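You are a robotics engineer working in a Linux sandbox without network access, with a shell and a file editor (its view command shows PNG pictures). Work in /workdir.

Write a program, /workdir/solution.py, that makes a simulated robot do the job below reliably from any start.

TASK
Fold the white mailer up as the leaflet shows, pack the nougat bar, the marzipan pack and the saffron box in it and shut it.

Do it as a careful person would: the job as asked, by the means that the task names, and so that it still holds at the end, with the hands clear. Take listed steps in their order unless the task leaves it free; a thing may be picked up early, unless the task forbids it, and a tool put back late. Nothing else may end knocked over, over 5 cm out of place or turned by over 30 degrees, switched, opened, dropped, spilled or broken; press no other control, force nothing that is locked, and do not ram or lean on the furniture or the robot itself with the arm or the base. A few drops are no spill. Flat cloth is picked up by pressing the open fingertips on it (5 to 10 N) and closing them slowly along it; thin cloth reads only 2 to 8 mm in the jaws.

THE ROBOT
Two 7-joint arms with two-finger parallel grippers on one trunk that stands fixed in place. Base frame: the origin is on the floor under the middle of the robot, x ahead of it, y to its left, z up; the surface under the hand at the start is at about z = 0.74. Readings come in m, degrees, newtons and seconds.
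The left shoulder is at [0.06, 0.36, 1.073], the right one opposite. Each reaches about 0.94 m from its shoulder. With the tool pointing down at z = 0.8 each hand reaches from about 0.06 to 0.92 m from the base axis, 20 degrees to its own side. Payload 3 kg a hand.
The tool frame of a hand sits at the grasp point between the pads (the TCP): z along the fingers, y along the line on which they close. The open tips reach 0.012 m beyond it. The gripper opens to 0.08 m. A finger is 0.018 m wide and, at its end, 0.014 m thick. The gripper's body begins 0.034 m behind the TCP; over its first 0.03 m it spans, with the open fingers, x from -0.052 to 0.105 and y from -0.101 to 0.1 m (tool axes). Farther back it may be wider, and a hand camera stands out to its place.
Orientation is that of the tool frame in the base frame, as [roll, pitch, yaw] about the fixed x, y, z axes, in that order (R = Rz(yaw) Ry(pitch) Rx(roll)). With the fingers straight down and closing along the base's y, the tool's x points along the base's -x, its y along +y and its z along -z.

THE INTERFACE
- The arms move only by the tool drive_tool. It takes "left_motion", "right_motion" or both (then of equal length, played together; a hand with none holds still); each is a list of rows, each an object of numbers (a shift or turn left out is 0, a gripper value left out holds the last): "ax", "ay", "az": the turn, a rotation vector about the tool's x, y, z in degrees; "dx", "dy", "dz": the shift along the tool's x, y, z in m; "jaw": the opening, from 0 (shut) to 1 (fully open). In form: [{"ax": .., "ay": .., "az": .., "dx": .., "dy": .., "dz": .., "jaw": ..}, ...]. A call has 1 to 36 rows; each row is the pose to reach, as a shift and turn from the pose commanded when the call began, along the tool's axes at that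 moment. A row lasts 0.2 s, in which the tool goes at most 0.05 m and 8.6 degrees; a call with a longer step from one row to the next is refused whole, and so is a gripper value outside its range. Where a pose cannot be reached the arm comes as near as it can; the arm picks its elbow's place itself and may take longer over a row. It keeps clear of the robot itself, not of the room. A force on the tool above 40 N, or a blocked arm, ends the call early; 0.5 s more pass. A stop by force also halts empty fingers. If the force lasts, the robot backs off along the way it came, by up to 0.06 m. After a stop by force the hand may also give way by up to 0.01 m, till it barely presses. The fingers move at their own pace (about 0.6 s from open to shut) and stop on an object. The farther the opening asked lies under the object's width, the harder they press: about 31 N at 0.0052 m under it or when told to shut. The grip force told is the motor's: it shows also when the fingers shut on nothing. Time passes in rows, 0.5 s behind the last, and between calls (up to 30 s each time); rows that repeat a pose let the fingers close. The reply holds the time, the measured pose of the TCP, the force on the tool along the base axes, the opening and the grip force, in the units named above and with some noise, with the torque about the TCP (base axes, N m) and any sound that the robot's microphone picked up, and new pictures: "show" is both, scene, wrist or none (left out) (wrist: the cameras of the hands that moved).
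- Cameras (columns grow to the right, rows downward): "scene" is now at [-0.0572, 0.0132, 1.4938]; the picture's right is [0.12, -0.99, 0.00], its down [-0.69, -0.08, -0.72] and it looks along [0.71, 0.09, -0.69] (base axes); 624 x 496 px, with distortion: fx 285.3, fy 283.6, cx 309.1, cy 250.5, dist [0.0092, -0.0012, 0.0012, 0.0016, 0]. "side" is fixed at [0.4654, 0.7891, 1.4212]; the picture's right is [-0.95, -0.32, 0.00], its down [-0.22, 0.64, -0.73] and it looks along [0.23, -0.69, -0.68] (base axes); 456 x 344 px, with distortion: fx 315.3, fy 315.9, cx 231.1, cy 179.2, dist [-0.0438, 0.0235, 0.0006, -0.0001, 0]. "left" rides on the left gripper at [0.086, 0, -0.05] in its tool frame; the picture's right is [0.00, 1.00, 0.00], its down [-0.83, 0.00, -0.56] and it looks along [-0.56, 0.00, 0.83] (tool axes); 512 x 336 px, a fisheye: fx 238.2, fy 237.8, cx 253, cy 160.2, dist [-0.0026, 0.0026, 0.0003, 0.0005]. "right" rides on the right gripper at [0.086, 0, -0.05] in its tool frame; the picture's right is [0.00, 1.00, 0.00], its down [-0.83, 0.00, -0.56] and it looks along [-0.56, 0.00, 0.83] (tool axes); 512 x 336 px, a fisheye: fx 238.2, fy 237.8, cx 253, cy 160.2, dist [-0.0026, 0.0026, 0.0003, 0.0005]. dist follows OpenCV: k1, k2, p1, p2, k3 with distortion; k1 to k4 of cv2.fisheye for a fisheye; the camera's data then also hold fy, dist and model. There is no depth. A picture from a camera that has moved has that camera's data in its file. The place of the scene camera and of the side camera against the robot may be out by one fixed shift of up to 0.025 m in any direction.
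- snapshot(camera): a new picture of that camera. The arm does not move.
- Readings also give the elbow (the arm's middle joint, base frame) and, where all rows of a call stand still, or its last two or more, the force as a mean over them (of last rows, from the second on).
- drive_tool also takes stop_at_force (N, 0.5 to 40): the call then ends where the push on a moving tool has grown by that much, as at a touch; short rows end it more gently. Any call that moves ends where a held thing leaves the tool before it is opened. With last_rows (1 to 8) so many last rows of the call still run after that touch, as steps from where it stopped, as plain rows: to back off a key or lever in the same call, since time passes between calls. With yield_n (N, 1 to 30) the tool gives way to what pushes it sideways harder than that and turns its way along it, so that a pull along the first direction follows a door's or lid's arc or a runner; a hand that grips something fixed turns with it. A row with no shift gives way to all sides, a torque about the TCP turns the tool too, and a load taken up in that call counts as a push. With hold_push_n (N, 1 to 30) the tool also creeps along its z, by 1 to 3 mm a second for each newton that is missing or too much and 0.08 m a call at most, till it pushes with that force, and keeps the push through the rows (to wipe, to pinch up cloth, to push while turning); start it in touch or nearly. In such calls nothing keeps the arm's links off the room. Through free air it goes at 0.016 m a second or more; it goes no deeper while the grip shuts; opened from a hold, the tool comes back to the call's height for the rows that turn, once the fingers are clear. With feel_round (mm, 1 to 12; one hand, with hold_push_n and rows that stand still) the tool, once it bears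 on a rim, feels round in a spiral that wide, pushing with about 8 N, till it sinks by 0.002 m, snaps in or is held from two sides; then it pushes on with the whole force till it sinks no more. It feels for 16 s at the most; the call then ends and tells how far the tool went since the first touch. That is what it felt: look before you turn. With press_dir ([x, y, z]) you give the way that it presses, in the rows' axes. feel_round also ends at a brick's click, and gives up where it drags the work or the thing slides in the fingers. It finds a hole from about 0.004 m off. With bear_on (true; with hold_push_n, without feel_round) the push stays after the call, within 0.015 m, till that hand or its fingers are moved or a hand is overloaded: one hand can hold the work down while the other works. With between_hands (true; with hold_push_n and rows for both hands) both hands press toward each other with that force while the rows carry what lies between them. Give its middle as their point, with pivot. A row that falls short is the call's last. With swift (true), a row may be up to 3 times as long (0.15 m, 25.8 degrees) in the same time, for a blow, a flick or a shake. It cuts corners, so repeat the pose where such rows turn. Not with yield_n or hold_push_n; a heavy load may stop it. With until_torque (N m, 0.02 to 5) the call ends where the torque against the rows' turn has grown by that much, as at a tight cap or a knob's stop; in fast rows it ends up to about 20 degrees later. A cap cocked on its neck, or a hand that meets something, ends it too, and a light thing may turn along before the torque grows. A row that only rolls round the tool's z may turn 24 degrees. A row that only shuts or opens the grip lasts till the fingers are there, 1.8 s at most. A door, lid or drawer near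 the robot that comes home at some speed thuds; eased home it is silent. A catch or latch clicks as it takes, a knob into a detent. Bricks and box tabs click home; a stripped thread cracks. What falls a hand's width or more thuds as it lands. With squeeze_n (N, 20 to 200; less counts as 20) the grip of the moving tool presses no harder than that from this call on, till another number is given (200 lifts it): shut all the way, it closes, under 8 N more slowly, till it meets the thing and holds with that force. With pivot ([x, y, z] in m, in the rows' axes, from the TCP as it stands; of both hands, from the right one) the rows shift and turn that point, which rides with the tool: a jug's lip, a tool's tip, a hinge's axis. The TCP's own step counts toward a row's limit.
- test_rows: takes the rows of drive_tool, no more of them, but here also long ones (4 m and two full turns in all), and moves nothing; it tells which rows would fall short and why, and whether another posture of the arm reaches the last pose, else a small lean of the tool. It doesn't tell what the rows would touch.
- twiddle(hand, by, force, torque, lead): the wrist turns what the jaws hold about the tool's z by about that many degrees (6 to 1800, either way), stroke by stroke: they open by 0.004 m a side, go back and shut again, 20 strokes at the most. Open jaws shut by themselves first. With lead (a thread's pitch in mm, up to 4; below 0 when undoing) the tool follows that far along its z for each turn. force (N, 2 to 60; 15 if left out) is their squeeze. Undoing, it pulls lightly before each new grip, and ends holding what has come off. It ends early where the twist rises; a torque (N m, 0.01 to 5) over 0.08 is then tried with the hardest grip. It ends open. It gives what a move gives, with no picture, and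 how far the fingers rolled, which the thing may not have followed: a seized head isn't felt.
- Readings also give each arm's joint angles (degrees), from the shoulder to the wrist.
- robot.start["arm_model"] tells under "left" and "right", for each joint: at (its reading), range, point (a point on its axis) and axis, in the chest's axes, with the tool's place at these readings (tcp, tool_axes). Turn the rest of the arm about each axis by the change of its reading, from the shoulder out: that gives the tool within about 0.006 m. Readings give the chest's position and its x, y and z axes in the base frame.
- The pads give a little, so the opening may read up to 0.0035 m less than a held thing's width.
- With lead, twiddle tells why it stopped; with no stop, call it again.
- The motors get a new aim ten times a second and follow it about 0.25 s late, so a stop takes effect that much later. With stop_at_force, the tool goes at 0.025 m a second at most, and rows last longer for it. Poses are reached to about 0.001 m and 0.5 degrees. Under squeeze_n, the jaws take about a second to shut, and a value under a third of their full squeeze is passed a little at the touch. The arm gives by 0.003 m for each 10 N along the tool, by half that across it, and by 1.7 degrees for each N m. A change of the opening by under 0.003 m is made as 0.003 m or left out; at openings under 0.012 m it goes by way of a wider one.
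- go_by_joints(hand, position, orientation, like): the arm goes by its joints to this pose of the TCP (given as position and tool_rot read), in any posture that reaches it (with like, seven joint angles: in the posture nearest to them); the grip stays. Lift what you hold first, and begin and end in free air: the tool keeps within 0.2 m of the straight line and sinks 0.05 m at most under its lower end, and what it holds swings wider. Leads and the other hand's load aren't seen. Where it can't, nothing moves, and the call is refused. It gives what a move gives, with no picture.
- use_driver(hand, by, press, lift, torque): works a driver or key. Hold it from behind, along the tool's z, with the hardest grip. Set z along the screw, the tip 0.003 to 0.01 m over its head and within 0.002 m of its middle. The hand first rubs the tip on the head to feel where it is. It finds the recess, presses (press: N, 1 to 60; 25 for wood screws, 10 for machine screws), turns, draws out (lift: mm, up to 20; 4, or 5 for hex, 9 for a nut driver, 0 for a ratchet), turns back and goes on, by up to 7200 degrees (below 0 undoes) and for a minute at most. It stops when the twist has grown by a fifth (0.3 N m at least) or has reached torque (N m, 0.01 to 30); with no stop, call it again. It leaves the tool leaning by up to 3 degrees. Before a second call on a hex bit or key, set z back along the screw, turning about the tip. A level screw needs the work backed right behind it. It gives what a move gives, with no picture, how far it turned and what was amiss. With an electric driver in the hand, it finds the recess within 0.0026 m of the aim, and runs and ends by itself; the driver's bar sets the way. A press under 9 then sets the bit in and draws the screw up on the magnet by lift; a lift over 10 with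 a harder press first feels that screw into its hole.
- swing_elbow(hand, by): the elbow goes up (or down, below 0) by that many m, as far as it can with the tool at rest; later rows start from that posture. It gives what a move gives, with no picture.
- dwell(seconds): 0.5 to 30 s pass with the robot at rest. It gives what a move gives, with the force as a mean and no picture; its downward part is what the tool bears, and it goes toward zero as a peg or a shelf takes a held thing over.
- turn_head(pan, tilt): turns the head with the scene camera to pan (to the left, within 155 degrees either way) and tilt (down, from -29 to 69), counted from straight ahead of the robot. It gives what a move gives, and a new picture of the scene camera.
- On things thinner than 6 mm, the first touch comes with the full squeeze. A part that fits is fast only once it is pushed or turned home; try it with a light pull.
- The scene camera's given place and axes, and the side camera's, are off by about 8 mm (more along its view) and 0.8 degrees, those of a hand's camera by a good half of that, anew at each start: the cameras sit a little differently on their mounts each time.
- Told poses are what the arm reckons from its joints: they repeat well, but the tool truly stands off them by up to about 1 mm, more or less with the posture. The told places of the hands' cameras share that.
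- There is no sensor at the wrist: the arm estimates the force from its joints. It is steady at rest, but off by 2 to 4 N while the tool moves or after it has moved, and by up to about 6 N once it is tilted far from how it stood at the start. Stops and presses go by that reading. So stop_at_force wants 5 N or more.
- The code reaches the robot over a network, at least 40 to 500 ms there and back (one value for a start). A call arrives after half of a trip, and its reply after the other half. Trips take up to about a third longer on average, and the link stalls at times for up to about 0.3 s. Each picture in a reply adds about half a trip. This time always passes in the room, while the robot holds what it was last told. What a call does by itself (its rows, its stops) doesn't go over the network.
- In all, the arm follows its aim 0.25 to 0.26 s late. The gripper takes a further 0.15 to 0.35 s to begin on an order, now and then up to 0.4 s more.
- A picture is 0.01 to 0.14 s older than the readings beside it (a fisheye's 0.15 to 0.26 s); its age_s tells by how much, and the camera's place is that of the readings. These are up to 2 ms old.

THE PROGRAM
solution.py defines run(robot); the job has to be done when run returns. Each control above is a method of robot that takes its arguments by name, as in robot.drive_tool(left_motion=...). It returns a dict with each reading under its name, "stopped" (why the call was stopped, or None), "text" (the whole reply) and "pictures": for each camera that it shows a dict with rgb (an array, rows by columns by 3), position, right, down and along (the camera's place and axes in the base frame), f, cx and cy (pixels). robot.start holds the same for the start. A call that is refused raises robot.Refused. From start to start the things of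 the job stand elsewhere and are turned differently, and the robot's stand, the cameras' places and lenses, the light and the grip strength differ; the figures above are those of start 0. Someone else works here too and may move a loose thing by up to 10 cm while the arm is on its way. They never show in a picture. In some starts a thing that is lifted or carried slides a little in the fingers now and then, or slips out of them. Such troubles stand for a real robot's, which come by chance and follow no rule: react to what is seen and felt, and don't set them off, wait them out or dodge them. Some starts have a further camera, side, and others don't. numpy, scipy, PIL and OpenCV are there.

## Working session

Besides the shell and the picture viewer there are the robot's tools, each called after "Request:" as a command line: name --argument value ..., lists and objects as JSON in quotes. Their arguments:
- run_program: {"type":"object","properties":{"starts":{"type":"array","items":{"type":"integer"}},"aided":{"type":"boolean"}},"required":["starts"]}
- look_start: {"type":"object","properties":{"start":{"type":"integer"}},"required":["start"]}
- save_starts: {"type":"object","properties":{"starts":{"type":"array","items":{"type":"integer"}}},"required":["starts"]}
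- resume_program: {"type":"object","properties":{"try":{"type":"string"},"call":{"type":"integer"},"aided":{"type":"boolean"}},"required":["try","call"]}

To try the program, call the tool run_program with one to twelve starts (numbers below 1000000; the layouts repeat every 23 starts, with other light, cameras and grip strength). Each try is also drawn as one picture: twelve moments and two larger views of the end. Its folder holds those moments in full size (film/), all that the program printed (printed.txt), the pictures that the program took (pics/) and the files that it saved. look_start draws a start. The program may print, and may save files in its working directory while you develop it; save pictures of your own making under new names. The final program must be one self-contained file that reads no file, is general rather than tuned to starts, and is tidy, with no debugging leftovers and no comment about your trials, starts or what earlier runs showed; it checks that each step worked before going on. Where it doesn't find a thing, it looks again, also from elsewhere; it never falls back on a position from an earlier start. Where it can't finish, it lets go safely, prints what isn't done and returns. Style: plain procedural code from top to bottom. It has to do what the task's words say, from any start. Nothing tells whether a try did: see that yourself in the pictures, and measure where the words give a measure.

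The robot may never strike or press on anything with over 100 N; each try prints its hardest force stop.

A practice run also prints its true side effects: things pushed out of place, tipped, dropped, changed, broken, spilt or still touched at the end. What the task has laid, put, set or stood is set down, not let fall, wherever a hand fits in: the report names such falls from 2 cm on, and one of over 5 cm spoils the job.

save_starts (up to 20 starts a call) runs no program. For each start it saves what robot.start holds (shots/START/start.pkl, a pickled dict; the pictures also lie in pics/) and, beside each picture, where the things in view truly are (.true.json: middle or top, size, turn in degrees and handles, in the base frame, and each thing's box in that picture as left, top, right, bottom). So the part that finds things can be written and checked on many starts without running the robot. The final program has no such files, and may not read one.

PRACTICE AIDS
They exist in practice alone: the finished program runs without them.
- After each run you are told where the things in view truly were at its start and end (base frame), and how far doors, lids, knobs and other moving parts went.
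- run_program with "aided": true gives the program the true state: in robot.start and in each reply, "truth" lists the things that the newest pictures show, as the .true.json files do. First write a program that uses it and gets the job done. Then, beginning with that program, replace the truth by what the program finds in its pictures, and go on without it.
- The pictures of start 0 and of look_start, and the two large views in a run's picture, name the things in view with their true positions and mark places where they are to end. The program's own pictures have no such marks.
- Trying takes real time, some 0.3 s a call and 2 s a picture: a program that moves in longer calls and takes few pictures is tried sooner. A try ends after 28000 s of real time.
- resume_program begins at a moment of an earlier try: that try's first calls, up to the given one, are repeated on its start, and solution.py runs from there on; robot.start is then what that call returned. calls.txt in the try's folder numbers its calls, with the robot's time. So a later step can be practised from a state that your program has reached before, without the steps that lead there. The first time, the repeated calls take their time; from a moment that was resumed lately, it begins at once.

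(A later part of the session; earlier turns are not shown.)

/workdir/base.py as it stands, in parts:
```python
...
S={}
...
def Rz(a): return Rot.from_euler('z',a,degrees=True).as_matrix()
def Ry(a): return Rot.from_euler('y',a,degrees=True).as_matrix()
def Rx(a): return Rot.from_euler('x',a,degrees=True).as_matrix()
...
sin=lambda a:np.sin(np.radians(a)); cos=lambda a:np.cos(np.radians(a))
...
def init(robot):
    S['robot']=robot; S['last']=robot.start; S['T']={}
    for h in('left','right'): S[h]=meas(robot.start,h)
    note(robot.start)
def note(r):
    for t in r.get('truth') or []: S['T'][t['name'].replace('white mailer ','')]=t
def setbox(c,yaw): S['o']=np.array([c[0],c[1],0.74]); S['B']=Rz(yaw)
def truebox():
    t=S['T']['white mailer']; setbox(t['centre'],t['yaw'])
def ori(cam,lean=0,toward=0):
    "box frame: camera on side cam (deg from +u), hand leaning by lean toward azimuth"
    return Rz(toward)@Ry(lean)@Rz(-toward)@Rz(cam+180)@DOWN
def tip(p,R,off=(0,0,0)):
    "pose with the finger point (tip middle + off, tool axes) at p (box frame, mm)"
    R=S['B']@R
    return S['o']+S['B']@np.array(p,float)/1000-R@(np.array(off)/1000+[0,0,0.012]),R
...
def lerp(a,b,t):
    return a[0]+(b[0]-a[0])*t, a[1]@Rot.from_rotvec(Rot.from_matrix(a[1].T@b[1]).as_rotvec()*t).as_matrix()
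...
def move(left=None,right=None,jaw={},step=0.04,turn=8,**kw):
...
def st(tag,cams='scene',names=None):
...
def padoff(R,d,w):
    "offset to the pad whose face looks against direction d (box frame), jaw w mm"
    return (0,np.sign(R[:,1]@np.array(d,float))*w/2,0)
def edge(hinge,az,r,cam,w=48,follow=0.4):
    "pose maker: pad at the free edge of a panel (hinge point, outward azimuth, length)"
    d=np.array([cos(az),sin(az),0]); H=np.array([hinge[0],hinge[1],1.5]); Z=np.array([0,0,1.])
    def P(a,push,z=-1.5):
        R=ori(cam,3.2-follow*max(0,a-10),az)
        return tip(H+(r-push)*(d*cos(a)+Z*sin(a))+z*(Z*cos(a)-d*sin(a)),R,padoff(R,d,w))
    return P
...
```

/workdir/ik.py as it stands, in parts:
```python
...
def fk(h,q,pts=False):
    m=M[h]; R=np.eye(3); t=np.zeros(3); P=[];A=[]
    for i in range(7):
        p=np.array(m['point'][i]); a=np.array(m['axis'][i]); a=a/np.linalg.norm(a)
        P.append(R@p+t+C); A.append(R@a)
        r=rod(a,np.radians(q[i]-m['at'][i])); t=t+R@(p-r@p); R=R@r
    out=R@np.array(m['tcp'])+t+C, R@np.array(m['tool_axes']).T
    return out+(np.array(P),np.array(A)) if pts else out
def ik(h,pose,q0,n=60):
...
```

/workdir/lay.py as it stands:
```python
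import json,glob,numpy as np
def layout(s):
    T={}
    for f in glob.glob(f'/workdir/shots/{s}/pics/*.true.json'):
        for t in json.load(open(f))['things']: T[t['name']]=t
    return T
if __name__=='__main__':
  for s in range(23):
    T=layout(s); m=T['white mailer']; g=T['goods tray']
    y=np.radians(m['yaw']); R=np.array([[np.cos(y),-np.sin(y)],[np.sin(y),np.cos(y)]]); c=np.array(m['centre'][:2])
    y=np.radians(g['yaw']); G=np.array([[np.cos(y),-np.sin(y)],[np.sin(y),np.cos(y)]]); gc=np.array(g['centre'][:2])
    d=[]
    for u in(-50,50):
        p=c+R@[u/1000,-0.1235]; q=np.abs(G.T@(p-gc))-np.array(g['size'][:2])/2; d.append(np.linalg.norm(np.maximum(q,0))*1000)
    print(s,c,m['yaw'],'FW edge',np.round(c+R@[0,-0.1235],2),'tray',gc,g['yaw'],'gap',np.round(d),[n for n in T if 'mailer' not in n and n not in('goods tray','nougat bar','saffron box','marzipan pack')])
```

```bash
cd /workdir && sed -i "s/g=T\['goods tray'\]/g=T.get('goods tray') or dict(T.get('marzipan pack') or dict(centre=[9,9,9],yaw=0),size=[0.17,0.27])/" lay.py && python lay.py | cut -c1-110; cat runs/027_start2/printed.txt | cut -c1-170;  sed -n '/^def run/,$p' runs/027_start2/solution.py
```

```text
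0 [0.637 0.217] -9.0 FW edge [0.62 0.1 ] tray [ 0.63  -0.172] -27.0 gap [125. 113.] []
1 [0.532 0.142] -85.0 FW edge [0.41 0.13] tray [ 0.57  -0.229] -86.0 gap [336. 236.] []
2 [0.589 0.194] -89.0 FW edge [0.47 0.19] tray [ 0.588 -0.269] -85.0 gap [435. 335.] []
3 [0.572 0.283] -124.0 FW edge [0.47 0.35] tray [ 0.577 -0.092] 44.0 gap [333. 267.] []
4 [0.636 0.171] -25.0 FW edge [0.58 0.06] tray [ 0.57  -0.244] -105.0 gap [220. 203.] []
5 [0.532 0.056] -58.0 FW edge [ 0.43 -0.01] tray [ 0.666 -0.316] -122.0 gap [284. 187.] []
6 [0.555 0.249] -98.0 FW edge [0.43 0.27] tray [ 0.664 -0.198] -156.0 gap [426. 341.] []
7 [0.663 0.187] -13.0 FW edge [0.64 0.07] tray [ 0.68 -0.18] -98.0 gap [157. 149.] []
8 [0.541 0.176] 0.0 FW edge [0.54 0.05] tray [ 0.648 -0.098] 1.0 gap [72. 16.] []
9 [0.608 0.164] 40.0 FW edge [0.69 0.07] tray [ 0.601 -0.248] -153.0 gap [131. 220.] []
10 [0.677 0.221] -47.0 FW edge [0.59 0.14] tray [ 0.785 -0.16 ] -40.0 gap [307. 208.] []
11 [ 0.582 -0.038] 39.0 FW edge [ 0.66 -0.13] tray [ 0.615 -0.331] 138.0 gap [21. 91.] []
12 [0.618 0.204] -2.0 FW edge [0.61 0.08] tray [ 0.588 -0.116] 110.0 gap [110.  72.] []
13 [0.683 0.226] 11.0 FW edge [0.71 0.1 ] tray [ 0.725 -0.231] -151.0 gap [184. 187.] []
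14 [0.574 0.238] 25.0 FW edge [0.63 0.13] tray [ 0.466 -0.114] -10.0 gap [101. 174.] []
15 [0.531 0.216] -63.0 FW edge [0.42 0.16] tray [ 0.606 -0.126] -121.0 gap [232. 134.] []
16 [0.499 0.045] -124.0 FW edge [0.4  0.11] tray [ 0.554 -0.278] 59.0 gap [297. 237.] []
17 [0.501 0.309] -67.0 FW edge [0.39 0.26] tray [ 0.649 -0.14 ] -103.0 gap [374. 274.] []
18 [0.581 0.266] -57.0 FW edge [0.48 0.2 ] tray [ 0.593 -0.225] -78.0 gap [400. 307.] []
19 [0.616 0.035] 9.0 FW edge [ 0.64 -0.09] tray [ 0.699 -0.362] 9.0 gap [147. 147.] []
20 [0.598 0.124] -61.0 FW edge [0.49 0.06] tray [ 0.552 -0.336] -159.0 gap [310. 211.] []
21 [0.521 0.239] -86.0 FW edge [0.4  0.23] tray [ 0.476 -0.148] 49.0 gap [278. 178.] []
22 [0.562 0.257] -79.0 FW edge [0.44 0.23] tray [ 0.652 -0.106] -104.0 gap [295. 198.] []
   off right 0.0069
push l[ -1 270   2] F[ 1  7 -1] r[ -1 -10   6] F[ 3 -3 16] box[-1 -1  1] y-89 t0 | BW=0 L=-0
a12 l[  0 267   9] F[ 0  1 -1] r[ -1 -10   6] F[ 3 -4 16] box[-1 -2  1] y-89 t0 | BW=0 L=-0
a30 l[  0 262  20] F[-1  1  3] r[ -1 -10   6] F[ 3 -3 15] box[-1 -2  1] y-89 t0 | BW=0 L=-0
a42 l[  0 258  25] F[1 4 3] r[ -1 -10   6] F[ 3 -3 15] box[-1 -2  1] y-89 t0 | BW=-0 L=-0
rest l[ -1 261  62] F[-1  1 -1] r[ -1 -10   6] F[ 4 -3 17] box[-1 -2  1] y-89 t0 | BW=0 L=-0
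push l[-212    1    2] F[-13   1   3] r[61  1  5] F[ 7 -3 15] box[ 0 -1  1] y-89 t0 | BW=0
a12 l[-209    1   10] F[-12   1  -1] r[61  2  5] F[ 7 -3 15] box[ 2 -1  1] y-89 t0 | BW=0 LIW=5 LWT=5
a30 l[-204    1   24] F[-13   1   1] r[61  2  5] F[ 6 -3 15] box[ 3 -1  1] y-89 t0 | BW=0 LIW=13 LWT=12
a66 l[-180    1   43] F[-12   0  12] r[61  2  5] F[ 6 -2 15] box[ 3 -1  1] y-89 t0 | BW=0 LIW=60
rest l[-167    0   75] F[-2  0 -2] r[61  2  5] F[ 6 -2 14] box[ 2 -1  1] y-89 t0 | BW=0 LIW=27
def run(robot):
    init(robot); note(robot.snapshot(camera='right')); truebox()
    move(left=tip([-200,75,100],ori(-90)),right=tip([200,75,100],ori(-90))); sync()
    H=ori(-90,20,-90)
    move(left=tip([-100,260,100],ori(180)),right=tip([0,-10,60],H),jaw={'right':0.6})
    move(right=tip([0,-10,12],H)); move(right=tip([0,-10,-1],H),step=0.004)
    scoop('left',edge((0,233),90,61,180,44,1.0),44,5,42)
    move(left=tip([-150,200,130],ori(180))); move(left=tip([-240,0,100],ori(-90)),right=tip([0,-10,50],H))
    H=ori(0,15,0); move(right=tip([60,0,50],H)); move(right=tip([60,0,12],H)); move(right=tip([60,0,-1],H),step=0.004)
    scoop('left',edge((-172,0),180,64,-90,47,0.6),47,5,66)
```

```bash
cd /workdir && cat > t.py <<'E'
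def fw(a,u,r=50,lean=0,cam=180,lift=0):
    return tip([u,-56.5-r*cos(a),1.5+r*sin(a)+lift],Rx(90-a)@Ry(lean)@ori(cam))
def look(h): 
    note(S['robot'].snapshot(camera=h)); truebox()
def run(robot):
    init(robot); truebox()
    h='left'; U=-40; cam=180
    def P(psi,w,z=-2.5,v=-33.5):
        R=ori(cam,psi,90); sg=np.sign(R[1,1])
        return tip([U,v,z],R,(0,sg*(w/2+14),0))
    move(left=P(-2.5,80,80),right=tip([400,0,300],ori(-90)),jaw={h:1}); look(h)
    move(left=P(-2.5,80,12)); move(left=P(-2.5,80),step=0.004); st('down',h)
    move(left=P(-2.5,72),jaw={h:72/80}); st('squeezed',h); print(S['last']['left_finger_force'],S['last']['left_grip_width'])
    for w,A in((72,np.arange(-2,12.1,1.5)),(69,np.arange(12,25.1,2)),(66,np.arange(25,39,2))):
        move(left=[P(a,w) for a in A],jaw={h:w/80}); st('psi%d'%A[-1],h); print(S['last']['left_finger_force'],S['last']['left_grip_width'])
    move(left=P(37,66),jaw={h:1}); move(left=[P(37,66,20,-45),P(0,80,80)]); st('rest',h)
E
cat base.py t.py > solution.py
```

```text
(no output)
```

Request:
run_program --starts '[2]' --aided true

```text
start 2: the program crashed; ended at 6 s after 6 calls; force stops 1, the hardest at 50 N; side effects: none; picture: runs/030_start2/film.png
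truly, at the start (base frame, m): white mailer middle [0.589, 0.194, 0.741], turned -89.0 degrees; nougat bar middle [0.673, -0.262, 0.754], turned -85.0 degrees; white mailer inside top [0.593, 0.194, 0.743], turned -89.0 degrees; marzipan pack middle [0.588, -0.269, 0.755], turned -85.0 degrees; saffron box middle [0.503, -0.277, 0.754], turned -85.0 degrees; goods tray middle [0.588, -0.269, 0.746], turned -85.0 degrees; white mailer front wall middle [0.5, 0.192, 0.741], turned to 0.0 degrees (shut 90.0, open 0.0); white mailer right outer wall middle [0.592, 0.062, 0.741], turned to -0.0 degrees (shut 90.0, open 0.0); white mailer right front ear middle [0.503, 0.072, 0.741], turned to -0.0 degrees (shut 90.0, open 0.0); white mailer back wall middle [0.68, 0.196, 0.741], turned to -0.0 degrees (shut 90.0, open 0.0); white mailer right wall top middle [0.593, 0.026, 0.741], turned to 0.0 degrees (shut 90.0, open 0.0); white mailer right back ear middle [0.681, 0.076, 0.741], turned to 0.0 degrees (shut 90.0, open 0.0); white mailer left outer wall middle [0.587, 0.326, 0.741], turned to -0.0 degrees (shut 90.0, open 0.0); white mailer left front ear middle [0.498, 0.313, 0.741], turned to -0.0 degrees (shut 90.0, open 0.0); white mailer right inner wall middle [0.594, -0.011, 0.741], turned to 0.0 degrees (shut 90.0, open 0.0); white mailer left back ear middle [0.676, 0.316, 0.741], turned to 0.0 degrees (shut 90.0, open 0.0)
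truly, at the end (base frame, m): white mailer middle [0.593, 0.194, 0.742], turned -89.0 degrees; nougat bar middle [0.673, -0.262, 0.754], turned -85.0 degrees; white mailer inside top [0.597, 0.194, 0.743], turned -89.0 degrees; marzipan pack middle [0.588, -0.269, 0.755], turned -85.0 degrees; saffron box middle [0.503, -0.277, 0.754], turned -85.0 degrees; white mailer front wall middle [0.504, 0.192, 0.742], turned to 0.0 degrees (shut 90.0, open 0.0); white mailer left front ear middle [0.502, 0.312, 0.742], turned to 0.0 degrees (shut 90.0, open 0.0); white mailer left outer wall middle [0.591, 0.326, 0.742], turned to 0.0 degrees (shut 90.0, open 0.0); white mailer left wall top middle [0.59, 0.363, 0.742], turned to 0.0 degrees (shut 90.0, open 0.0); white mailer right front ear middle [0.507, 0.072, 0.742], turned to 0.0 degrees (shut 90.0, open 0.0); white mailer back wall middle [0.684, 0.196, 0.742], turned to 0.0 degrees (shut 90.0, open 0.0); white mailer left inner wall middle [0.589, 0.399, 0.742], turned to 0.0 degrees (shut 90.0, open 0.0); white mailer right outer wall middle [0.596, 0.062, 0.742], turned to 0.0 degrees (shut 90.0, open 0.0); white mailer left back ear middle [0.68, 0.316, 0.742], turned to 0.0 degrees (shut 90.0, open 0.0); white mailer right wall top middle [0.597, 0.025, 0.742], turned to 0.0 degrees (shut 90.0, open 0.0); white mailer right back ear middle [0.684, 0.075, 0.742], turned to 0.0 degrees (shut 90.0, open 0.0)
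truly, parts that move: white mailer front wall turns from 90 (shut) to 0 (open) degrees: 0 at the start, 0 to 0 on the way, 0 at the end; white mailer right outer wall turns from 90 (shut) to 0 (open) degrees: -0 at the start, -0 to -0 on the way, 0 at the end; white mailer right front ear turns from 90 (shut) to 0 (open) degrees: -0 at the start, -0 to -0 on the way, 0 at the end; white mailer back wall turns from 90 (shut) to 0 (open) degrees: -0 at the start, -0 to -0 on the way, 0 at the end; white mailer right wall top turns from 90 (shut) to 0 (open) degrees: 0 at the start, 0 to 0 on the way, 0 at the end; white mailer right back ear turns from 90 (shut) to 0 (open) degrees: 0 at the start, 0 to 0 on the way, 0 at the end; white mailer left outer wall turns from 90 (shut) to 0 (open) degrees: -0 at the start, -0 to -0 on the way, 0 at the end; white mailer left front ear turns from 90 (shut) to 0 (open) degrees: -0 at the start, -0 to -0 on the way, 0 at the end
   off left 0.0068
down l[-40 -87   2] F[-2 -5 19] r[400   0 300] F[1 0 0] box[0 1 1] y-89 t0 | BW=-0
   ! ['stops so far: 1, the hardest at 50 N'] stopped in row 1 (left hand): the force on the tool passed its limit a
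Traceback (most recent call last):
  File "solution.py", line 116, in run
    move(left=P(-2.5,72),jaw={h:72/80}); st('squeezed',h); print(S['last']['left_finger_force'],S['last']['left_grip_width'])
    ~~~~^^^^^^^^^^^^^^^^^^^^^^^^^^^^^^^
  File "solution.py", line 54, in move
    if not r['stopped'] or 'stop_at_force' not in kw: raise RuntimeError('stopped')
                                                      ^^^^^^^^^^^^^^^^^^^^^^^^^^^^^
RuntimeError: stopped
```

```bash
cd /workdir && cat runs/030_start2/calls.txt | cut -c1-400
python - <<'E'
s=open('t.py').read()
s=s[:s.index("    def P(psi")]+'''    def P(psi,z=-2.0,v=-38,w=71):
        R=ori(cam,psi,90); sg=np.sign(R[1,1])
        return tip([U,v,z],R,(0,sg*(w/2+14),0))
    def g(): print('   ',S['last']['left_finger_force'],S['last']['left_grip_width'])
    move(left=P(-4,80),right=tip([400,0,300],ori(-90)),jaw={h:71/80}); look(h)
    move(left=P(-4,14,-46)); move(left=P(-4,5.5,-46),step=0.004); st('down',h); g()
    move(left=P(-4,5.5,-37),step=0.003); st('pushed',h)
    move(left=P(-2.3,-2,-37),step=0.002); st('pressed',h); g()
    for w,A in((68,[-2.3]),(68,np.arange(-2,12.1,1.5)),(65,[12]),(65,np.arange(12,25.1,2)),(62,[24]),(62,np.arange(25,39,2))):
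        move(left=[P(a,-2,-37) for a in A],jaw={h:w/80}); st('psi%d'%A[-1],h); g()
    move(left=P(37,10,-40),step=0.005); move(left=[P(37,20,-50),P(0,80)],jaw={h:1}); st('rest',h)
'''
open('t.py','w').write(s)
E
cat base.py t.py > solution.py
```

```text
1 3.0 s drive_tool
2 3.0 s snapshot
3 4.0 s drive_tool
4 5.3 s drive_tool
5 5.4 s snapshot
6 6.4 s drive_tool
```

Request:
run_program --starts '[2]' --aided true

```text
start 2: the program ran to its end; ended at 22 s after 24 calls; force stops 0; side effects: none; picture: runs/031_start2/film.png
truly, at the start (base frame, m): white mailer middle [0.589, 0.194, 0.741], turned -89.0 degrees; nougat bar middle [0.673, -0.262, 0.754], turned -85.0 degrees; white mailer inside top [0.593, 0.194, 0.743], turned -89.0 degrees; marzipan pack middle [0.588, -0.269, 0.755], turned -85.0 degrees; saffron box middle [0.503, -0.277, 0.754], turned -85.0 degrees; goods tray middle [0.588, -0.269, 0.746], turned -85.0 degrees; white mailer front wall middle [0.5, 0.192, 0.741], turned to 0.0 degrees (shut 90.0, open 0.0); white mailer right outer wall middle [0.592, 0.062, 0.741], turned to -0.0 degrees (shut 90.0, open 0.0); white mailer right front ear middle [0.503, 0.072, 0.741], turned to -0.0 degrees (shut 90.0, open 0.0); white mailer back wall middle [0.68, 0.196, 0.741], turned to -0.0 degrees (shut 90.0, open 0.0); white mailer right wall top middle [0.593, 0.026, 0.741], turned to 0.0 degrees (shut 90.0, open 0.0); white mailer right back ear middle [0.681, 0.076, 0.741], turned to 0.0 degrees (shut 90.0, open 0.0); white mailer left outer wall middle [0.587, 0.326, 0.741], turned to -0.0 degrees (shut 90.0, open 0.0); white mailer left front ear middle [0.498, 0.313, 0.741], turned to -0.0 degrees (shut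 90.0, open 0.0); white mailer right inner wall middle [0.594, -0.011, 0.741], turned to 0.0 degrees (shut 90.0, open 0.0); white mailer left back ear middle [0.676, 0.316, 0.741], turned to 0.0 degrees (shut 90.0, open 0.0)
truly, at the end (base frame, m): white mailer middle [0.59, 0.195, 0.742], turned -89.0 degrees; nougat bar middle [0.673, -0.262, 0.754], turned -85.0 degrees; white mailer inside top [0.594, 0.195, 0.743], turned -89.0 degrees; marzipan pack middle [0.588, -0.269, 0.755], turned -85.0 degrees; saffron box middle [0.503, -0.277, 0.754], turned -85.0 degrees; white mailer front wall middle [0.501, 0.193, 0.742], turned to 0.4 degrees (shut 90.0, open 0.0); white mailer left front ear middle [0.499, 0.313, 0.742], turned to 0.0 degrees (shut 90.0, open 0.0); white mailer left outer wall middle [0.588, 0.327, 0.742], turned to 0.0 degrees (shut 90.0, open 0.0); white mailer left wall top middle [0.587, 0.364, 0.742], turned to -0.0 degrees (shut 90.0, open 0.0); white mailer right front ear middle [0.504, 0.073, 0.742], turned to 0.0 degrees (shut 90.0, open 0.0); white mailer back wall middle [0.68, 0.197, 0.742], turned to -0.0 degrees (shut 90.0, open 0.0); white mailer left inner wall middle [0.586, 0.4, 0.742], turned to -0.0 degrees (shut 90.0, open 0.0); white mailer right outer wall middle [0.593, 0.063, 0.742], turned to 0.0 degrees (shut 90.0, open 0.0); white mailer left back ear middle [0.676, 0.317, 0.742], turned to 0.0 degrees (shut 90.0, open 0.0); white mailer right wall top middle [0.594, 0.026, 0.742], turned to -0.0 degrees (shut 90.0, open 0.0); white mailer right back ear middle [0.681, 0.076, 0.742], turned to 0.0 degrees (shut 90.0, open 0.0)
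truly, parts that move: white mailer front wall turns from 90 (shut) to 0 (open) degrees: 0 at the start, 0 to 0.4 on the way, 0.4 at the end; white mailer right outer wall turns from 90 (shut) to 0 (open) degrees: -0 at the start, -0 to -0 on the way, 0 at the end; white mailer right front ear turns from 90 (shut) to 0 (open) degrees: -0 at the start, -0 to -0 on the way, 0 at the end; white mailer back wall turns from 90 (shut) to 0 (open) degrees: -0 at the start, -0 to -0 on the way, -0 at the end; white mailer right wall top turns from 90 (shut) to 0 (open) degrees: 0 at the start, 0 to 0 on the way, -0 at the end; white mailer right back ear turns from 90 (shut) to 0 (open) degrees: 0 at the start, 0 to 0 on the way, 0 at the end; white mailer left outer wall turns from 90 (shut) to 0 (open) degrees: -0 at the start, -0 to -0 on the way, 0 at the end; white mailer left front ear turns from 90 (shut) to 0 (open) degrees: -0 at the start, -0 to -0 on the way, 0 at the end
down l[-41 -95   4] F[-1  0  6] r[400   0 300] F[1 0 0] box[0 0 1] y-89 t0 | BW=-0
    0.2 0.071
pushed l[-40 -87   3] F[ 0 -3  4] r[400   0 300] F[1 0 0] box[0 1 2] y-89 t0 | BW=-0
   off left 0.0061
pressed l[-40 -86   2] F[-1 -5 16] r[400   0 300] F[ 1  0 -1] box[0 1 2] y-89 t0 | BW=-0
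    1.2 0.0715
   off left 0.0061
psi-2 l[-40 -87   2] F[-1 -6 17] r[400   0 300] F[ 1  0 -1] box[0 1 2] y-89 t0 | BW=-0
    6.3 0.071
psi11 l[-40 -83  11] F[-2 -1  7] r[400   0 300] F[1 0 0] box[0 4 1] y-89 t0 | BW=0
    0.1 0.0681
psi12 l[-40 -83  11] F[-1  1  8] r[400   0 300] F[ 1 -1  0] box[0 3 1] y-89 t0 | BW=0
    1.0 0.0653
psi24 l[-40 -80  21] F[-1  0  5] r[400   0 300] F[1 0 0] box[0 3 1] y-89 t0 | BW=0
    0.0 0.0647
psi24 l[-40 -79  21] F[-2  2  4] r[400   0 300] F[1 0 0] box[0 2 1] y-89 t0 | BW=0
    0.1 0.0616
psi37 l[-40 -75  30] F[-1  0  4] r[400   0 300] F[ 1  0 -1] box[-1  2  1] y-89 t0 | BW=0
    0.1 0.061
rest l[-40 -87  80] F[ 0  0 -3] r[400   0 300] F[0 0 0] box[-1  1  2] y-89 t0 | BW=-0
```

```bash
cd /workdir
python - <<'E'
s=open('t.py').read()
s=s[:s.index("def run(robot)")]+'''def run(robot):
    init(robot); truebox()
    yaw=S['T']['white mailer']['yaw']
    h,g,sg=('left','right',1) if yaw<-75 else ('right','left',-1)
    U=-30*sg; cam=90+90*sg
    E=edge((U,-56.5),-90,67,cam,50,0.0)
    H=ori(90-30*sg,25,90-30*sg)
    move(**{h:E(0,-10,120),g:tip([U+60*sg,140,200],H)},jaw={h:50/80,g:0}); look(h)
    move(**{h:E(0,-10,10),g:tip([U,45,50],H)}); move(**{h:E(0,-10,-0.3)},step=0.004); move(**{h:E(0,2,-0.3)},step=0.003); st('touch',h)
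    move(**{g:tip([U,45,14],H)}); move(**{g:tip([U,45,1],H),h:E(0,2,-2.8)},step=0.003); st('held',h)
    push=6.5
    move(**{h:E(0,push,-2.8)},step=0.0015); st('push',h)
    for A in (np.arange(2,13,2),np.arange(15,31,3),np.arange(33,49,3)):
        move(**{h:[E(a,push+a/30) for a in A]}); st('a%d'%A[-1],h)
    move(**{h:[E(48,-12),E(33,-12,40)]}); st('rest',h)
'''
open('t.py','w').write(s)
E
cat base.py t.py > solution.py
```

```text
(no output)
```

Request:
run_program --starts '[2]' --aided true

```text
start 2: the program crashed; ended at 5 s after 1 calls; force stops 0; side effects: none; picture: runs/032_start2/film.png
truly, at the start (base frame, m): white mailer middle [0.589, 0.194, 0.741], turned -89.0 degrees; nougat bar middle [0.673, -0.262, 0.754], turned -85.0 degrees; white mailer inside top [0.593, 0.194, 0.743], turned -89.0 degrees; marzipan pack middle [0.588, -0.269, 0.755], turned -85.0 degrees; saffron box middle [0.503, -0.277, 0.754], turned -85.0 degrees; goods tray middle [0.588, -0.269, 0.746], turned -85.0 degrees; white mailer front wall middle [0.5, 0.192, 0.741], turned to 0.0 degrees (shut 90.0, open 0.0); white mailer right outer wall middle [0.592, 0.062, 0.741], turned to -0.0 degrees (shut 90.0, open 0.0); white mailer right front ear middle [0.503, 0.072, 0.741], turned to -0.0 degrees (shut 90.0, open 0.0); white mailer back wall middle [0.68, 0.196, 0.741], turned to -0.0 degrees (shut 90.0, open 0.0); white mailer right wall top middle [0.593, 0.026, 0.741], turned to 0.0 degrees (shut 90.0, open 0.0); white mailer right back ear middle [0.681, 0.076, 0.741], turned to 0.0 degrees (shut 90.0, open 0.0); white mailer left outer wall middle [0.587, 0.326, 0.741], turned to -0.0 degrees (shut 90.0, open 0.0); white mailer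 left front ear middle [0.498, 0.313, 0.741], turned to -0.0 degrees (shut 90.0, open 0.0); white mailer right inner wall middle [0.594, -0.011, 0.741], turned to 0.0 degrees (shut 90.0, open 0.0); white mailer left back ear middle [0.676, 0.316, 0.741], turned to 0.0 degrees (shut 90.0, open 0.0)
truly, at the end (base frame, m): white mailer middle [0.589, 0.194, 0.741], turned -89.0 degrees; nougat bar middle [0.673, -0.262, 0.754], turned -85.0 degrees; white mailer inside top [0.593, 0.194, 0.743], turned -89.0 degrees; marzipan pack middle [0.588, -0.269, 0.755], turned -85.0 degrees; saffron box middle [0.503, -0.277, 0.754], turned -85.0 degrees; white mailer front wall middle [0.5, 0.192, 0.741], turned to 0.0 degrees (shut 90.0, open 0.0); white mailer left front ear middle [0.498, 0.313, 0.741], turned to -0.0 degrees (shut 90.0, open 0.0); white mailer right front ear middle [0.503, 0.072, 0.741], turned to -0.0 degrees (shut 90.0, open 0.0); white mailer left outer wall middle [0.587, 0.326, 0.741], turned to -0.0 degrees (shut 90.0, open 0.0); white mailer right back ear middle [0.681, 0.076, 0.741], turned to 0.0 degrees (shut 90.0, open 0.0); white mailer left wall top middle [0.586, 0.363, 0.741], turned to 0.0 degrees (shut 90.0, open 0.0); white mailer right lid wing middle [0.77, 0.086, 0.741], turned to 0.0 degrees (shut 90.0, open 0.0); white mailer right outer wall middle [0.592, 0.062, 0.741], turned to -0.0 degrees (shut 90.0, open 0.0); white mailer back wall middle [0.68, 0.196, 0.741], turned to -0.0 degrees (shut 90.0, open 0.0); white mailer right wall top middle [0.593, 0.026, 0.741], turned to 0.0 degrees (shut 90.0, open 0.0); white mailer left inner wall middle [0.585, 0.399, 0.741], turned to 0.0 degrees (shut 90.0, open 0.0)
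truly, parts that move: white mailer front wall turns from 90 (shut) to 0 (open) degrees: 0 at the start, 0 to 0 on the way, 0 at the end; white mailer right outer wall turns from 90 (shut) to 0 (open) degrees: -0 at the start, -0 to -0 on the way, -0 at the end; white mailer right front ear turns from 90 (shut) to 0 (open) degrees: -0 at the start, -0 to -0 on the way, -0 at the end; white mailer back wall turns from 90 (shut) to 0 (open) degrees: -0 at the start, -0 to -0 on the way, -0 at the end; white mailer right wall top turns from 90 (shut) to 0 (open) degrees: 0 at the start, 0 to 0 on the way, 0 at the end; white mailer right back ear turns from 90 (shut) to 0 (open) degrees: 0 at the start, 0 to 0 on the way, 0 at the end; white mailer left outer wall turns from 90 (shut) to 0 (open) degrees: -0 at the start, -0 to -0 on the way, -0 at the end; white mailer left front ear turns from 90 (shut) to 0 (open) degrees: -0 at the start, -0 to -0 on the way, -0 at the end
   ! ['right hand out of reach, approached as far as the arm can: row 17 (row 17: the arm is stretched; short by 0.028 m and 8.0 degrees)'] 
Traceback (most recent call last):
  File "solution.py", line 115, in run
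    move(**{h:E(0,-10,120),g:tip([U+60*sg,140,200],H)},jaw={h:50/80,g:0}); look(h)
    ~~~~^^^^^^^^^^^^^^^^^^^^^^^^^^^^^^^^^^^^^^^^^^^^^^^^^^^^^^^^^^^^^^^^^
  File "solution.py", line 54, in move
    if not r['stopped'] or 'stop_at_force' not in kw: raise RuntimeError('stopped')
                                                      ^^^^^^^^^^^^^^^^^^^^^^^^^^^^^
RuntimeError: stopped
```

```bash
cd /workdir && python - <<'E'
s=open('t.py').read()
s=s.replace("yaw<-75","yaw<-100").replace("H=ori(90-30*sg,25,90-30*sg)","H=ori(90,14,90-60*sg)").replace("tip([U+60*sg,140,200],H)","tip([U+120*sg,100,200],H)").replace("[U,45,","[U,100,")
s=s.replace("    move(**{h:E(0,-10,120),g:","    turnto(g,tip([U+120*sg,100,200],H))\n    move(**{h:E(0,-10,120),g:")
open('t.py','w').write(s)
b=open('base.py').read()
b+='''def camaz(R): return np.degrees(np.arctan2(R[1,0],R[0,0]))
def turnto(h,p,**kw):
    "go to p turning the wrist the way that its range allows"
    un=lambda R:(camaz(R)-(-50 if h=='left' else 230))%360 if h=='left' else (camaz(R)-70)%360
    a,b=un(S[h][1]),un(p[1])
    if h=='left': a,b=(camaz(S[h][1])+80)%360,(camaz(p[1])+80)%360
    else: a,b=(camaz(S[h][1])-80)%360,(camaz(p[1])-80)%360
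    n=int(abs(b-a)//100)+1; R0=Rz(b-a)@S[h][1]; W=[]
    for i in range(1,n+1):
        q=lerp((S[h][0],R0),p,i/n); W.append((q[0],Rz((a-b)*(1-i/n))@q[1]))
    return move(**{h:W},**kw)
'''
open('base.py','w').write(b)
E
cat base.py t.py > solution.py
cat > k1.py <<'E'
from base import *
from ik import *
from lay import layout
def best(h,p):
    r=[]
    for q7 in(-150,-60,20,100) if h=='left' else (150,60,-20,-100):
        q=np.array(M[h]['at']); q[6]=np.clip(q7,*M[h]['range'][6]); r.append(ik(h,p,q,80))
    return min(r,key=lambda x:x[1]+abs(x[0][2])/100)
if __name__=='__main__':
  print(M['right']['range'][6],M['left']['range'][6])
  for s in range(23):
    m=layout(s)['white mailer']; setbox(m['centre'],m['yaw']); yaw=m['yaw']
    h,g,sg=('left','right',1) if yaw<-100 else ('right','left',-1)
    U=-30*sg; E=edge((U,-56.5),-90,67,90+90*sg,50,0.0); H=ori(90,14,90-60*sg)
    a=best(h,E(0,0)); b=best(g,tip([U,100,0],H)); A=fk(h,a[0],True)[2];B=fk(g,b[0],True)[2]
    print(s,yaw,h,np.round(a[0]).astype(int),round(a[1]),np.round(b[0]).astype(int),round(b[1]),np.round([np.linalg.norm(A[4]-B[4]),np.linalg.norm(A[6]-B[6])],2))
E
python k1.py
```

```text
[-209.0, 119.0] [-209.0, 119.0]
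0 -9.0 right [  34   63    7   69   -6   47 -131] 0 [   4   41    1  115   29   14 -121] 0 [0.27 0.22]
1 -85.0 right [ 42  39   8 115 -18  24 -31] 0 [   0   45   20  107   -1   32 -159] 0 [0.25 0.22]
2 -89.0 right [ 44  49   7  96 -14  34 -31] 0 [  -7   52   24   95   -8   41 -163] 0 [0.25 0.22]
3 -124.0 left [   0   25    1  146   11    6 -134] 0 [  42   92    8   16    1   61 -106] 31 [0.29 0.22]
4 -25.0 right [  31   53    7   88   -7   37 -114] 0 [   7   44    2  107   24   21 -128] 0 [0.27 0.22]
5 -58.0 right [ 31  32   7 131 -15  14 -71] 0 [  17   43    8  109   18   23 -142] 0 [0.28 0.22]
6 -98.0 right [ 51  54   7  85 -14  41 -17] 0 [ -20   50   33  105  -21   40 -166] 0 [0.23 0.22]
7 -13.0 right [  31   62    7   71   -5   46 -129] 0 [   7   45    1  107   25   19 -118] 0 [0.27 0.22]
8 0.0 right [  31   48   10   97   -8   33 -136] 0 [   4   32   10  136   37   -1 -116] 0 [0.27 0.22]
9 40.0 right [  25   77   23   45  -22   62 -178] 0 [  9  32  -4 133 -56   2  11] 0 [0.33 0.22]
10 -47.0 right [ 37  60   6  74  -7  43 -88] 0 [   2   54    4   86   16   37 -146] 0 [0.27 0.22]
11 39.0 right [ -11   58   39   95  -43   45 -172] 0 [ 32  36  -2 124 -40  12  18] 0 [0.34 0.22]
12 -2.0 right [  32   60    8   73   -6   45 -137] 0 [   6   38    2  122   30    9 -114] 0 [0.27 0.22]
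13 11.0 right [  34   77    3   41    0   58 -156] 26 [  7  42  -2 114  25  11 -97] 0 [0.28 0.23]
14 25.0 right [  34   71   12   53  -10   56 -161] 0 [ -1  31  -1 142 -18  -7 -48] 0 [0.33 0.22]
15 -63.0 right [ 43  44   9 106 -15  28 -55] 0 [  -6   40   16  117   10   24 -156] 0 [0.26 0.22]
16 -124.0 left [ 30  25   1 147  -5   5 -88] 0 [  23   45   11  106   11   21 -126] 0 [0.3  0.22]
17 -67.0 right [ 52  53   9  89 -15  37 -45] 0 [ -24   38   24  124   -2   23 -160] 0 [0.26 0.22]
18 -57.0 right [ 44  53   8  87 -12  37 -66] 0 [  -9   43   13  109   11   28 -156] 0 [0.27 0.22]
19 9.0 right [  12   50   15   96  -14   36 -155] 0 [ 20  40   1 120  -5   6 -56] 0 [0.32 0.22]
20 -61.0 right [ 34  41   7 111 -12  25 -69] 0 [   9   48    8   98   14   32 -149] 0 [0.27 0.22]
21 -86.0 right [ 49  48   8  97 -16  34 -26] 0 [ -16   43   27  115  -10   31 -162] 0 [0.25 0.22]
22 -79.0 right [ 48  52   8  89 -14  37 -38] 0 [ -15   46   23  107   -6   34 -162] 0 [0.25 0.22]
```

Request:
run_program --starts '[2]' --aided true

```text
start 2: the program crashed; ended at 22 s after 15 calls; force stops 0; side effects: parcel front is still touched; parcel back is still touched; picture: runs/033_start2/film.png
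truly, at the start (base frame, m): white mailer middle [0.589, 0.194, 0.741], turned -89.0 degrees; nougat bar middle [0.673, -0.262, 0.754], turned -85.0 degrees; white mailer inside top [0.593, 0.194, 0.743], turned -89.0 degrees; marzipan pack middle [0.588, -0.269, 0.755], turned -85.0 degrees; saffron box middle [0.503, -0.277, 0.754], turned -85.0 degrees; goods tray middle [0.588, -0.269, 0.746], turned -85.0 degrees; white mailer front wall middle [0.5, 0.192, 0.741], turned to 0.0 degrees (shut 90.0, open 0.0); white mailer right outer wall middle [0.592, 0.062, 0.741], turned to -0.0 degrees (shut 90.0, open 0.0); white mailer right front ear middle [0.503, 0.072, 0.741], turned to -0.0 degrees (shut 90.0, open 0.0); white mailer back wall middle [0.68, 0.196, 0.741], turned to -0.0 degrees (shut 90.0, open 0.0); white mailer right wall top middle [0.593, 0.026, 0.741], turned to 0.0 degrees (shut 90.0, open 0.0); white mailer right back ear middle [0.681, 0.076, 0.741], turned to 0.0 degrees (shut 90.0, open 0.0); white mailer left outer wall middle [0.587, 0.326, 0.741], turned to -0.0 degrees (shut 90.0, open 0.0); white mailer left front ear middle [0.498, 0.313, 0.741], turned to -0.0 degrees (shut 90.0, open 0.0); white mailer right inner wall middle [0.594, -0.011, 0.741], turned to 0.0 degrees (shut 90.0, open 0.0); white mailer left back ear middle [0.676, 0.316, 0.741], turned to 0.0 degrees (shut 90.0, open 0.0)
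truly, at the end (base frame, m): white mailer middle [0.594, 0.195, 0.748], turned -89.0 degrees; nougat bar middle [0.673, -0.262, 0.754], turned -85.0 degrees; white mailer inside top [0.598, 0.195, 0.749], turned -89.0 degrees; marzipan pack middle [0.588, -0.269, 0.755], turned -85.0 degrees; saffron box middle [0.503, -0.277, 0.754], turned -85.0 degrees; white mailer back wall middle [0.684, 0.197, 0.742], turned to 6.6 degrees (shut 90.0, open 0.0); white mailer front wall middle [0.505, 0.193, 0.76], turned to 2.6 degrees (shut 90.0, open 0.0); white mailer lid middle [0.772, 0.199, 0.741], turned to 0.1 degrees (shut 90.0, open 0.0); white mailer right back ear middle [0.685, 0.077, 0.742], turned to 0.0 degrees (shut 90.0, open 0.0); white mailer right front ear middle [0.509, 0.073, 0.76], turned to 0.0 degrees (shut 90.0, open 0.0); white mailer right lid wing middle [0.775, 0.087, 0.742], turned to 0.0 degrees (shut 90.0, open 0.0); white mailer right outer wall middle [0.597, 0.063, 0.748], turned to 0.0 degrees (shut 90.0, open 0.0); white mailer left front ear middle [0.504, 0.313, 0.76], turned to 0.0 degrees (shut 90.0, open 0.0); white mailer left back ear middle [0.68, 0.317, 0.742], turned to 0.0 degrees (shut 90.0, open 0.0); white mailer left lid wing middle [0.77, 0.311, 0.742], turned to 0.0 degrees (shut 90.0, open 0.0); white mailer tuck flap middle [0.857, 0.201, 0.742], turned to -0.0 degrees (shut 90.0, open 0.0)
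truly, parts that move: white mailer front wall turns from 90 (shut) to 0 (open) degrees: 0 at the start, 0 to 2.6 on the way, 2.6 at the end; white mailer right outer wall turns from 90 (shut) to 0 (open) degrees: -0 at the start, -0 to -0 on the way, 0 at the end; white mailer right front ear turns from 90 (shut) to 0 (open) degrees: -0 at the start, -0 to -0 on the way, 0 at the end; white mailer back wall turns from 90 (shut) to 0 (open) degrees: -0 at the start, -0 to 6.6 on the way, 6.6 at the end; white mailer right wall top turns from 90 (shut) to 0 (open) degrees: 0 at the start, 0 to 0 on the way, -0 at the end; white mailer right back ear turns from 90 (shut) to 0 (open) degrees: 0 at the start, 0 to 0 on the way, 0 at the end; white mailer left outer wall turns from 90 (shut) to 0 (open) degrees: -0 at the start, -0 to -0 on the way, -0 at the end; white mailer left front ear turns from 90 (shut) to 0 (open) degrees: -0 at the start, -0 to -0 on the way, 0 at the end
touch l[ 29 100  50] F[-1  0 -1] r[ 29 -97   3] F[ 0 -1  0] box[0 2 2] y-89 t0 | BW=-0 L=0
held l[ 30 100   5] F[-1 -3 10] r[ 29 -97   2] F[0 1 2] box[0 2 2] y-89 t0 | BW=-0 L=0
push l[ 30 101   5] F[ 1 -2 10] r[ 29 -94   2] F[ 3 -6  4] box[-1  3  2] y-89 t0 | BW=-0 L=0
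a12 l[ 30 102   5] F[-2  0  9] r[ 29 -93  13] F[ 1 -5 -1] box[-1  4  5] y-89 t3 | BW=3 L=0
   ! ['right hand out of reach, approached as far as the arm can: row 6 (row 6: the arm would meet the other arm; short by 0.005 m and 0.0 degrees)'] 
Traceback (most recent call last):
  File "solution.py", line 133, in run
    move(**{h:[E(a,push+a/30) for a in A]}); st('a%d'%A[-1],h)
    ~~~~^^^^^^^^^^^^^^^^^^^^^^^^^^^^^^^^^^^
  File "solution.py", line 54, in move
    if not r['stopped'] or 'stop_at_force' not in kw: raise RuntimeError('stopped')
                                                      ^^^^^^^^^^^^^^^^^^^^^^^^^^^^^
RuntimeError: stopped
```

```bash
cd /workdir
python - <<'E'
s=open('t.py').read()
s=s[:s.index("def run(robot)")]+'''def run(robot):
    init(robot); truebox()
    yaw=S['T']['white mailer']['yaw']
    h,g,sg=('left','right',1) if yaw<-100 else ('right','left',-1)
    U=-40*sg; cam=90+90*sg; w=50; V=140
    def E(push,z,lean=3.2,w=w):
        R=ori(cam,lean,-90); return tip([U,-123.5+push,z],R,padoff(R,[0,-1,0],w))
    H=ori(90,14,90-60*sg)
    turnto(g,tip([U+120*sg,V,200],H))
    move(**{h:E(-10,120),g:tip([U+60*sg,V,150],H)},jaw={h:w/80,g:0}); look(h)
    move(**{h:E(-10,10),g:tip([U,V,50],H)}); move(**{h:E(-10,-0.3)},step=0.004); move(**{h:E(2,-0.3)},step=0.003)
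    move(**{g:tip([U,V,14],H)}); move(**{g:tip([U,V,-0.5],H),h:E(2,-2.8)},step=0.003)
    move(**{h:E(6.5,-2.8)},step=0.0015); st('push',h)
    move(**{h:[E(6.5+max(z,0)/7,z) for z in np.arange(-1,21,2)]}); st('z20',h)
    move(**{h:[E(9.5+6*t,20+20*t,3+47*t) for t in np.linspace(0,1,13)]}); st('leaned',h)
    move(**{h:E(32,40,50)},step=0.003); st('in',h)
    R=ori(cam,50,-90); P=tip([U,-123.5+32,40],R)
    move(**{h:[lerp(S[h],P,t) for t in(0.1,0.3,0.5,0.7,0.9,1,1)]},jaw={h:0},squeeze_n=30); st('shut',h+' scene')
    move(**{g:tip([U,V,60],H)}); move(**{g:tip([U+250*sg,V,250],H)}); st('free',h+' scene')
'''
open('t.py','w').write(s)
E
cat base.py t.py > solution.py
```

```text
(no output)
```

Request:
run_program --starts '[2]' --aided true

```text
start 2: the program ran to its end; ended at 30 s after 23 calls; force stops 0; side effects: none; picture: runs/034_start2/film.png
truly, at the start (base frame, m): white mailer middle [0.589, 0.194, 0.741], turned -89.0 degrees; nougat bar middle [0.673, -0.262, 0.754], turned -85.0 degrees; white mailer inside top [0.593, 0.194, 0.743], turned -89.0 degrees; marzipan pack middle [0.588, -0.269, 0.755], turned -85.0 degrees; saffron box middle [0.503, -0.277, 0.754], turned -85.0 degrees; goods tray middle [0.588, -0.269, 0.746], turned -85.0 degrees; white mailer front wall middle [0.5, 0.192, 0.741], turned to 0.0 degrees (shut 90.0, open 0.0); white mailer right outer wall middle [0.592, 0.062, 0.741], turned to -0.0 degrees (shut 90.0, open 0.0); white mailer right front ear middle [0.503, 0.072, 0.741], turned to -0.0 degrees (shut 90.0, open 0.0); white mailer back wall middle [0.68, 0.196, 0.741], turned to -0.0 degrees (shut 90.0, open 0.0); white mailer right wall top middle [0.593, 0.026, 0.741], turned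 to 0.0 degrees (shut 90.0, open 0.0); white mailer right back ear middle [0.681, 0.076, 0.741], turned to 0.0 degrees (shut 90.0, open 0.0); white mailer left outer wall middle [0.587, 0.326, 0.741], turned to -0.0 degrees (shut 90.0, open 0.0); white mailer left front ear middle [0.498, 0.313, 0.741], turned to -0.0 degrees (shut 90.0, open 0.0); white mailer right inner wall middle [0.594, -0.011, 0.741], turned to 0.0 degrees (shut 90.0, open 0.0); white mailer left back ear middle [0.676, 0.316, 0.741], turned to 0.0 degrees (shut 90.0, open 0.0)
truly, at the end (base frame, m): white mailer middle [0.591, 0.195, 0.742], turned -89.0 degrees; nougat bar middle [0.673, -0.262, 0.754], turned -85.0 degrees; white mailer inside top [0.595, 0.195, 0.743], turned -89.0 degrees; marzipan pack middle [0.588, -0.269, 0.755], turned -85.0 degrees; saffron box middle [0.503, -0.277, 0.754], turned -85.0 degrees; white mailer front wall middle [0.501, 0.194, 0.742], turned to 0.6 degrees (shut 90.0, open 0.0); white mailer right front ear middle [0.504, 0.074, 0.742], turned to -0.0 degrees (shut 90.0, open 0.0); white mailer right outer wall middle [0.593, 0.063, 0.742], turned to 0.0 degrees (shut 90.0, open 0.0); white mailer left front ear middle [0.501, 0.314, 0.742], turned to -0.0 degrees (shut 90.0, open 0.0); white mailer right wall top middle [0.593, 0.027, 0.742], turned to -0.0 degrees (shut 90.0, open 0.0); white mailer right inner wall middle [0.594, -0.01, 0.742], turned to 0.0 degrees (shut 90.0, open 0.0); white mailer back wall middle [0.681, 0.197, 0.742], turned to -0.3 degrees (shut 90.0, open 0.0); white mailer left outer wall middle [0.589, 0.327, 0.742], turned to 0.0 degrees (shut 90.0, open 0.0); white mailer right back ear middle [0.681, 0.077, 0.742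], turned to 0.0 degrees (shut 90.0, open 0.0); white mailer left wall top middle [0.589, 0.364, 0.742], turned to -0.0 degrees (shut 90.0, open 0.0); white mailer left back ear middle [0.678, 0.317, 0.742], turned to 0.0 degrees (shut 90.0, open 0.0)
truly, parts that move: white mailer front wall turns from 90 (shut) to 0 (open) degrees: 0 at the start, 0 to 0.6 on the way, 0.6 at the end; white mailer right outer wall turns from 90 (shut) to 0 (open) degrees: -0 at the start, -0 to -0 on the way, 0 at the end; white mailer right front ear turns from 90 (shut) to 0 (open) degrees: -0 at the start, -0 to -0 on the way, -0 at the end; white mailer back wall turns from 90 (shut) to 0 (open) degrees: -0 at the start, -0.3 to 2.6 on the way, -0.3 at the end; white mailer right wall top turns from 90 (shut) to 0 (open) degrees: 0 at the start, 0 to 0 on the way, -0 at the end; white mailer right back ear turns from 90 (shut) to 0 (open) degrees: 0 at the start, 0 to 0 on the way, 0 at the end; white mailer left outer wall turns from 90 (shut) to 0 (open) degrees: -0 at the start, -0 to -0 on the way, 0 at the end; white mailer left front ear turns from 90 (shut) to 0 (open) degrees: -0 at the start, -0 to -0 on the way, -0 at the end
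push l[ 40 142   5] F[-3  1 10] r[ 39 -96   2] F[ 3 -9  8] box[0 2 2] y-89 t0 | BW=-0 L=0
z20 l[ 40 143   5] F[-1  6  9] r[ 39 -93  19] F[ 1 -7 -1] box[0 4 9] y-89 t5 | BW=3 L=2
leaned l[ 40 143   5] F[ 0  5 10] r[ 39 -92  59] F[0 1 0] box[-1  4  2] y-89 t0 | BW=-0 L=0
in l[ 40 143   5] F[ 0  4 10] r[ 39 -76  60] F[-1  0 -2] box[-1  4  2] y-89 t0 | BW=-0 L=0
shut l[ 40 143   5] F[ 0  4 10] r[ 40 -91  41] F[-1  1  2] box[-1  4  2] y-89 t0 | BW=-0 L=0
free l[-210  140  250] F[ 0  1 -2] r[ 40 -92  41] F[0 2 3] box[-1  2  2] y-89 t0 | BW=-0
```

```bash
cd /workdir && ls runs/034_start2/pics/*.png; cat runs/034_start2/calls.txt | tr '\n' ';'; python - <<'E'
import cv2,glob,numpy as np
fs=sorted(glob.glob('runs/034_start2/pics/*right.png'))[2:4]
ims=[cv2.resize(cv2.imread(f)[::-1,::-1][20:170,120:400],None,fx=3,fy=3,interpolation=cv2.INTER_CUBIC) for f in fs]
cv2.imwrite('m.png',np.hstack(ims))
E
```

```text
runs/034_start2/pics/000_left.png
runs/034_start2/pics/000_right.png
runs/034_start2/pics/000_scene.png
runs/034_start2/pics/000_side.png
runs/034_start2/pics/004_right.png
runs/034_start2/pics/013_right.png
runs/034_start2/pics/015_right.png
runs/034_start2/pics/018_right.png
runs/034_start2/pics/020_right.png
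runs/034_start2/pics/022_right.png
runs/034_start2/pics/023_scene.png
runs/034_start2/pics/026_right.png
runs/034_start2/pics/027_scene.png
1 5.4 s drive_tool;2 8.5 s drive_tool;3 8.6 s snapshot;4 9.9 s drive_tool;5 11.1 s drive_tool;6 12.4 s drive_tool;7 13.3 s drive_tool;8 14.9 s drive_tool;9 16.2 s drive_tool;10 16.3 s snapshot;11 19.1 s drive_tool;12 19.1 s snapshot;13 22.4 s drive_tool;14 22.5 s snapshot;15 24.3 s drive_tool;16 24.3 s snapshot;17 26.3 s drive_tool;18 26.3 s snapshot;19 26.4 s snapshot;20 27.6 s drive_tool;21 29.9 s drive_tool;22 29.9 s snapshot;23 30.0 s snapshot;
```

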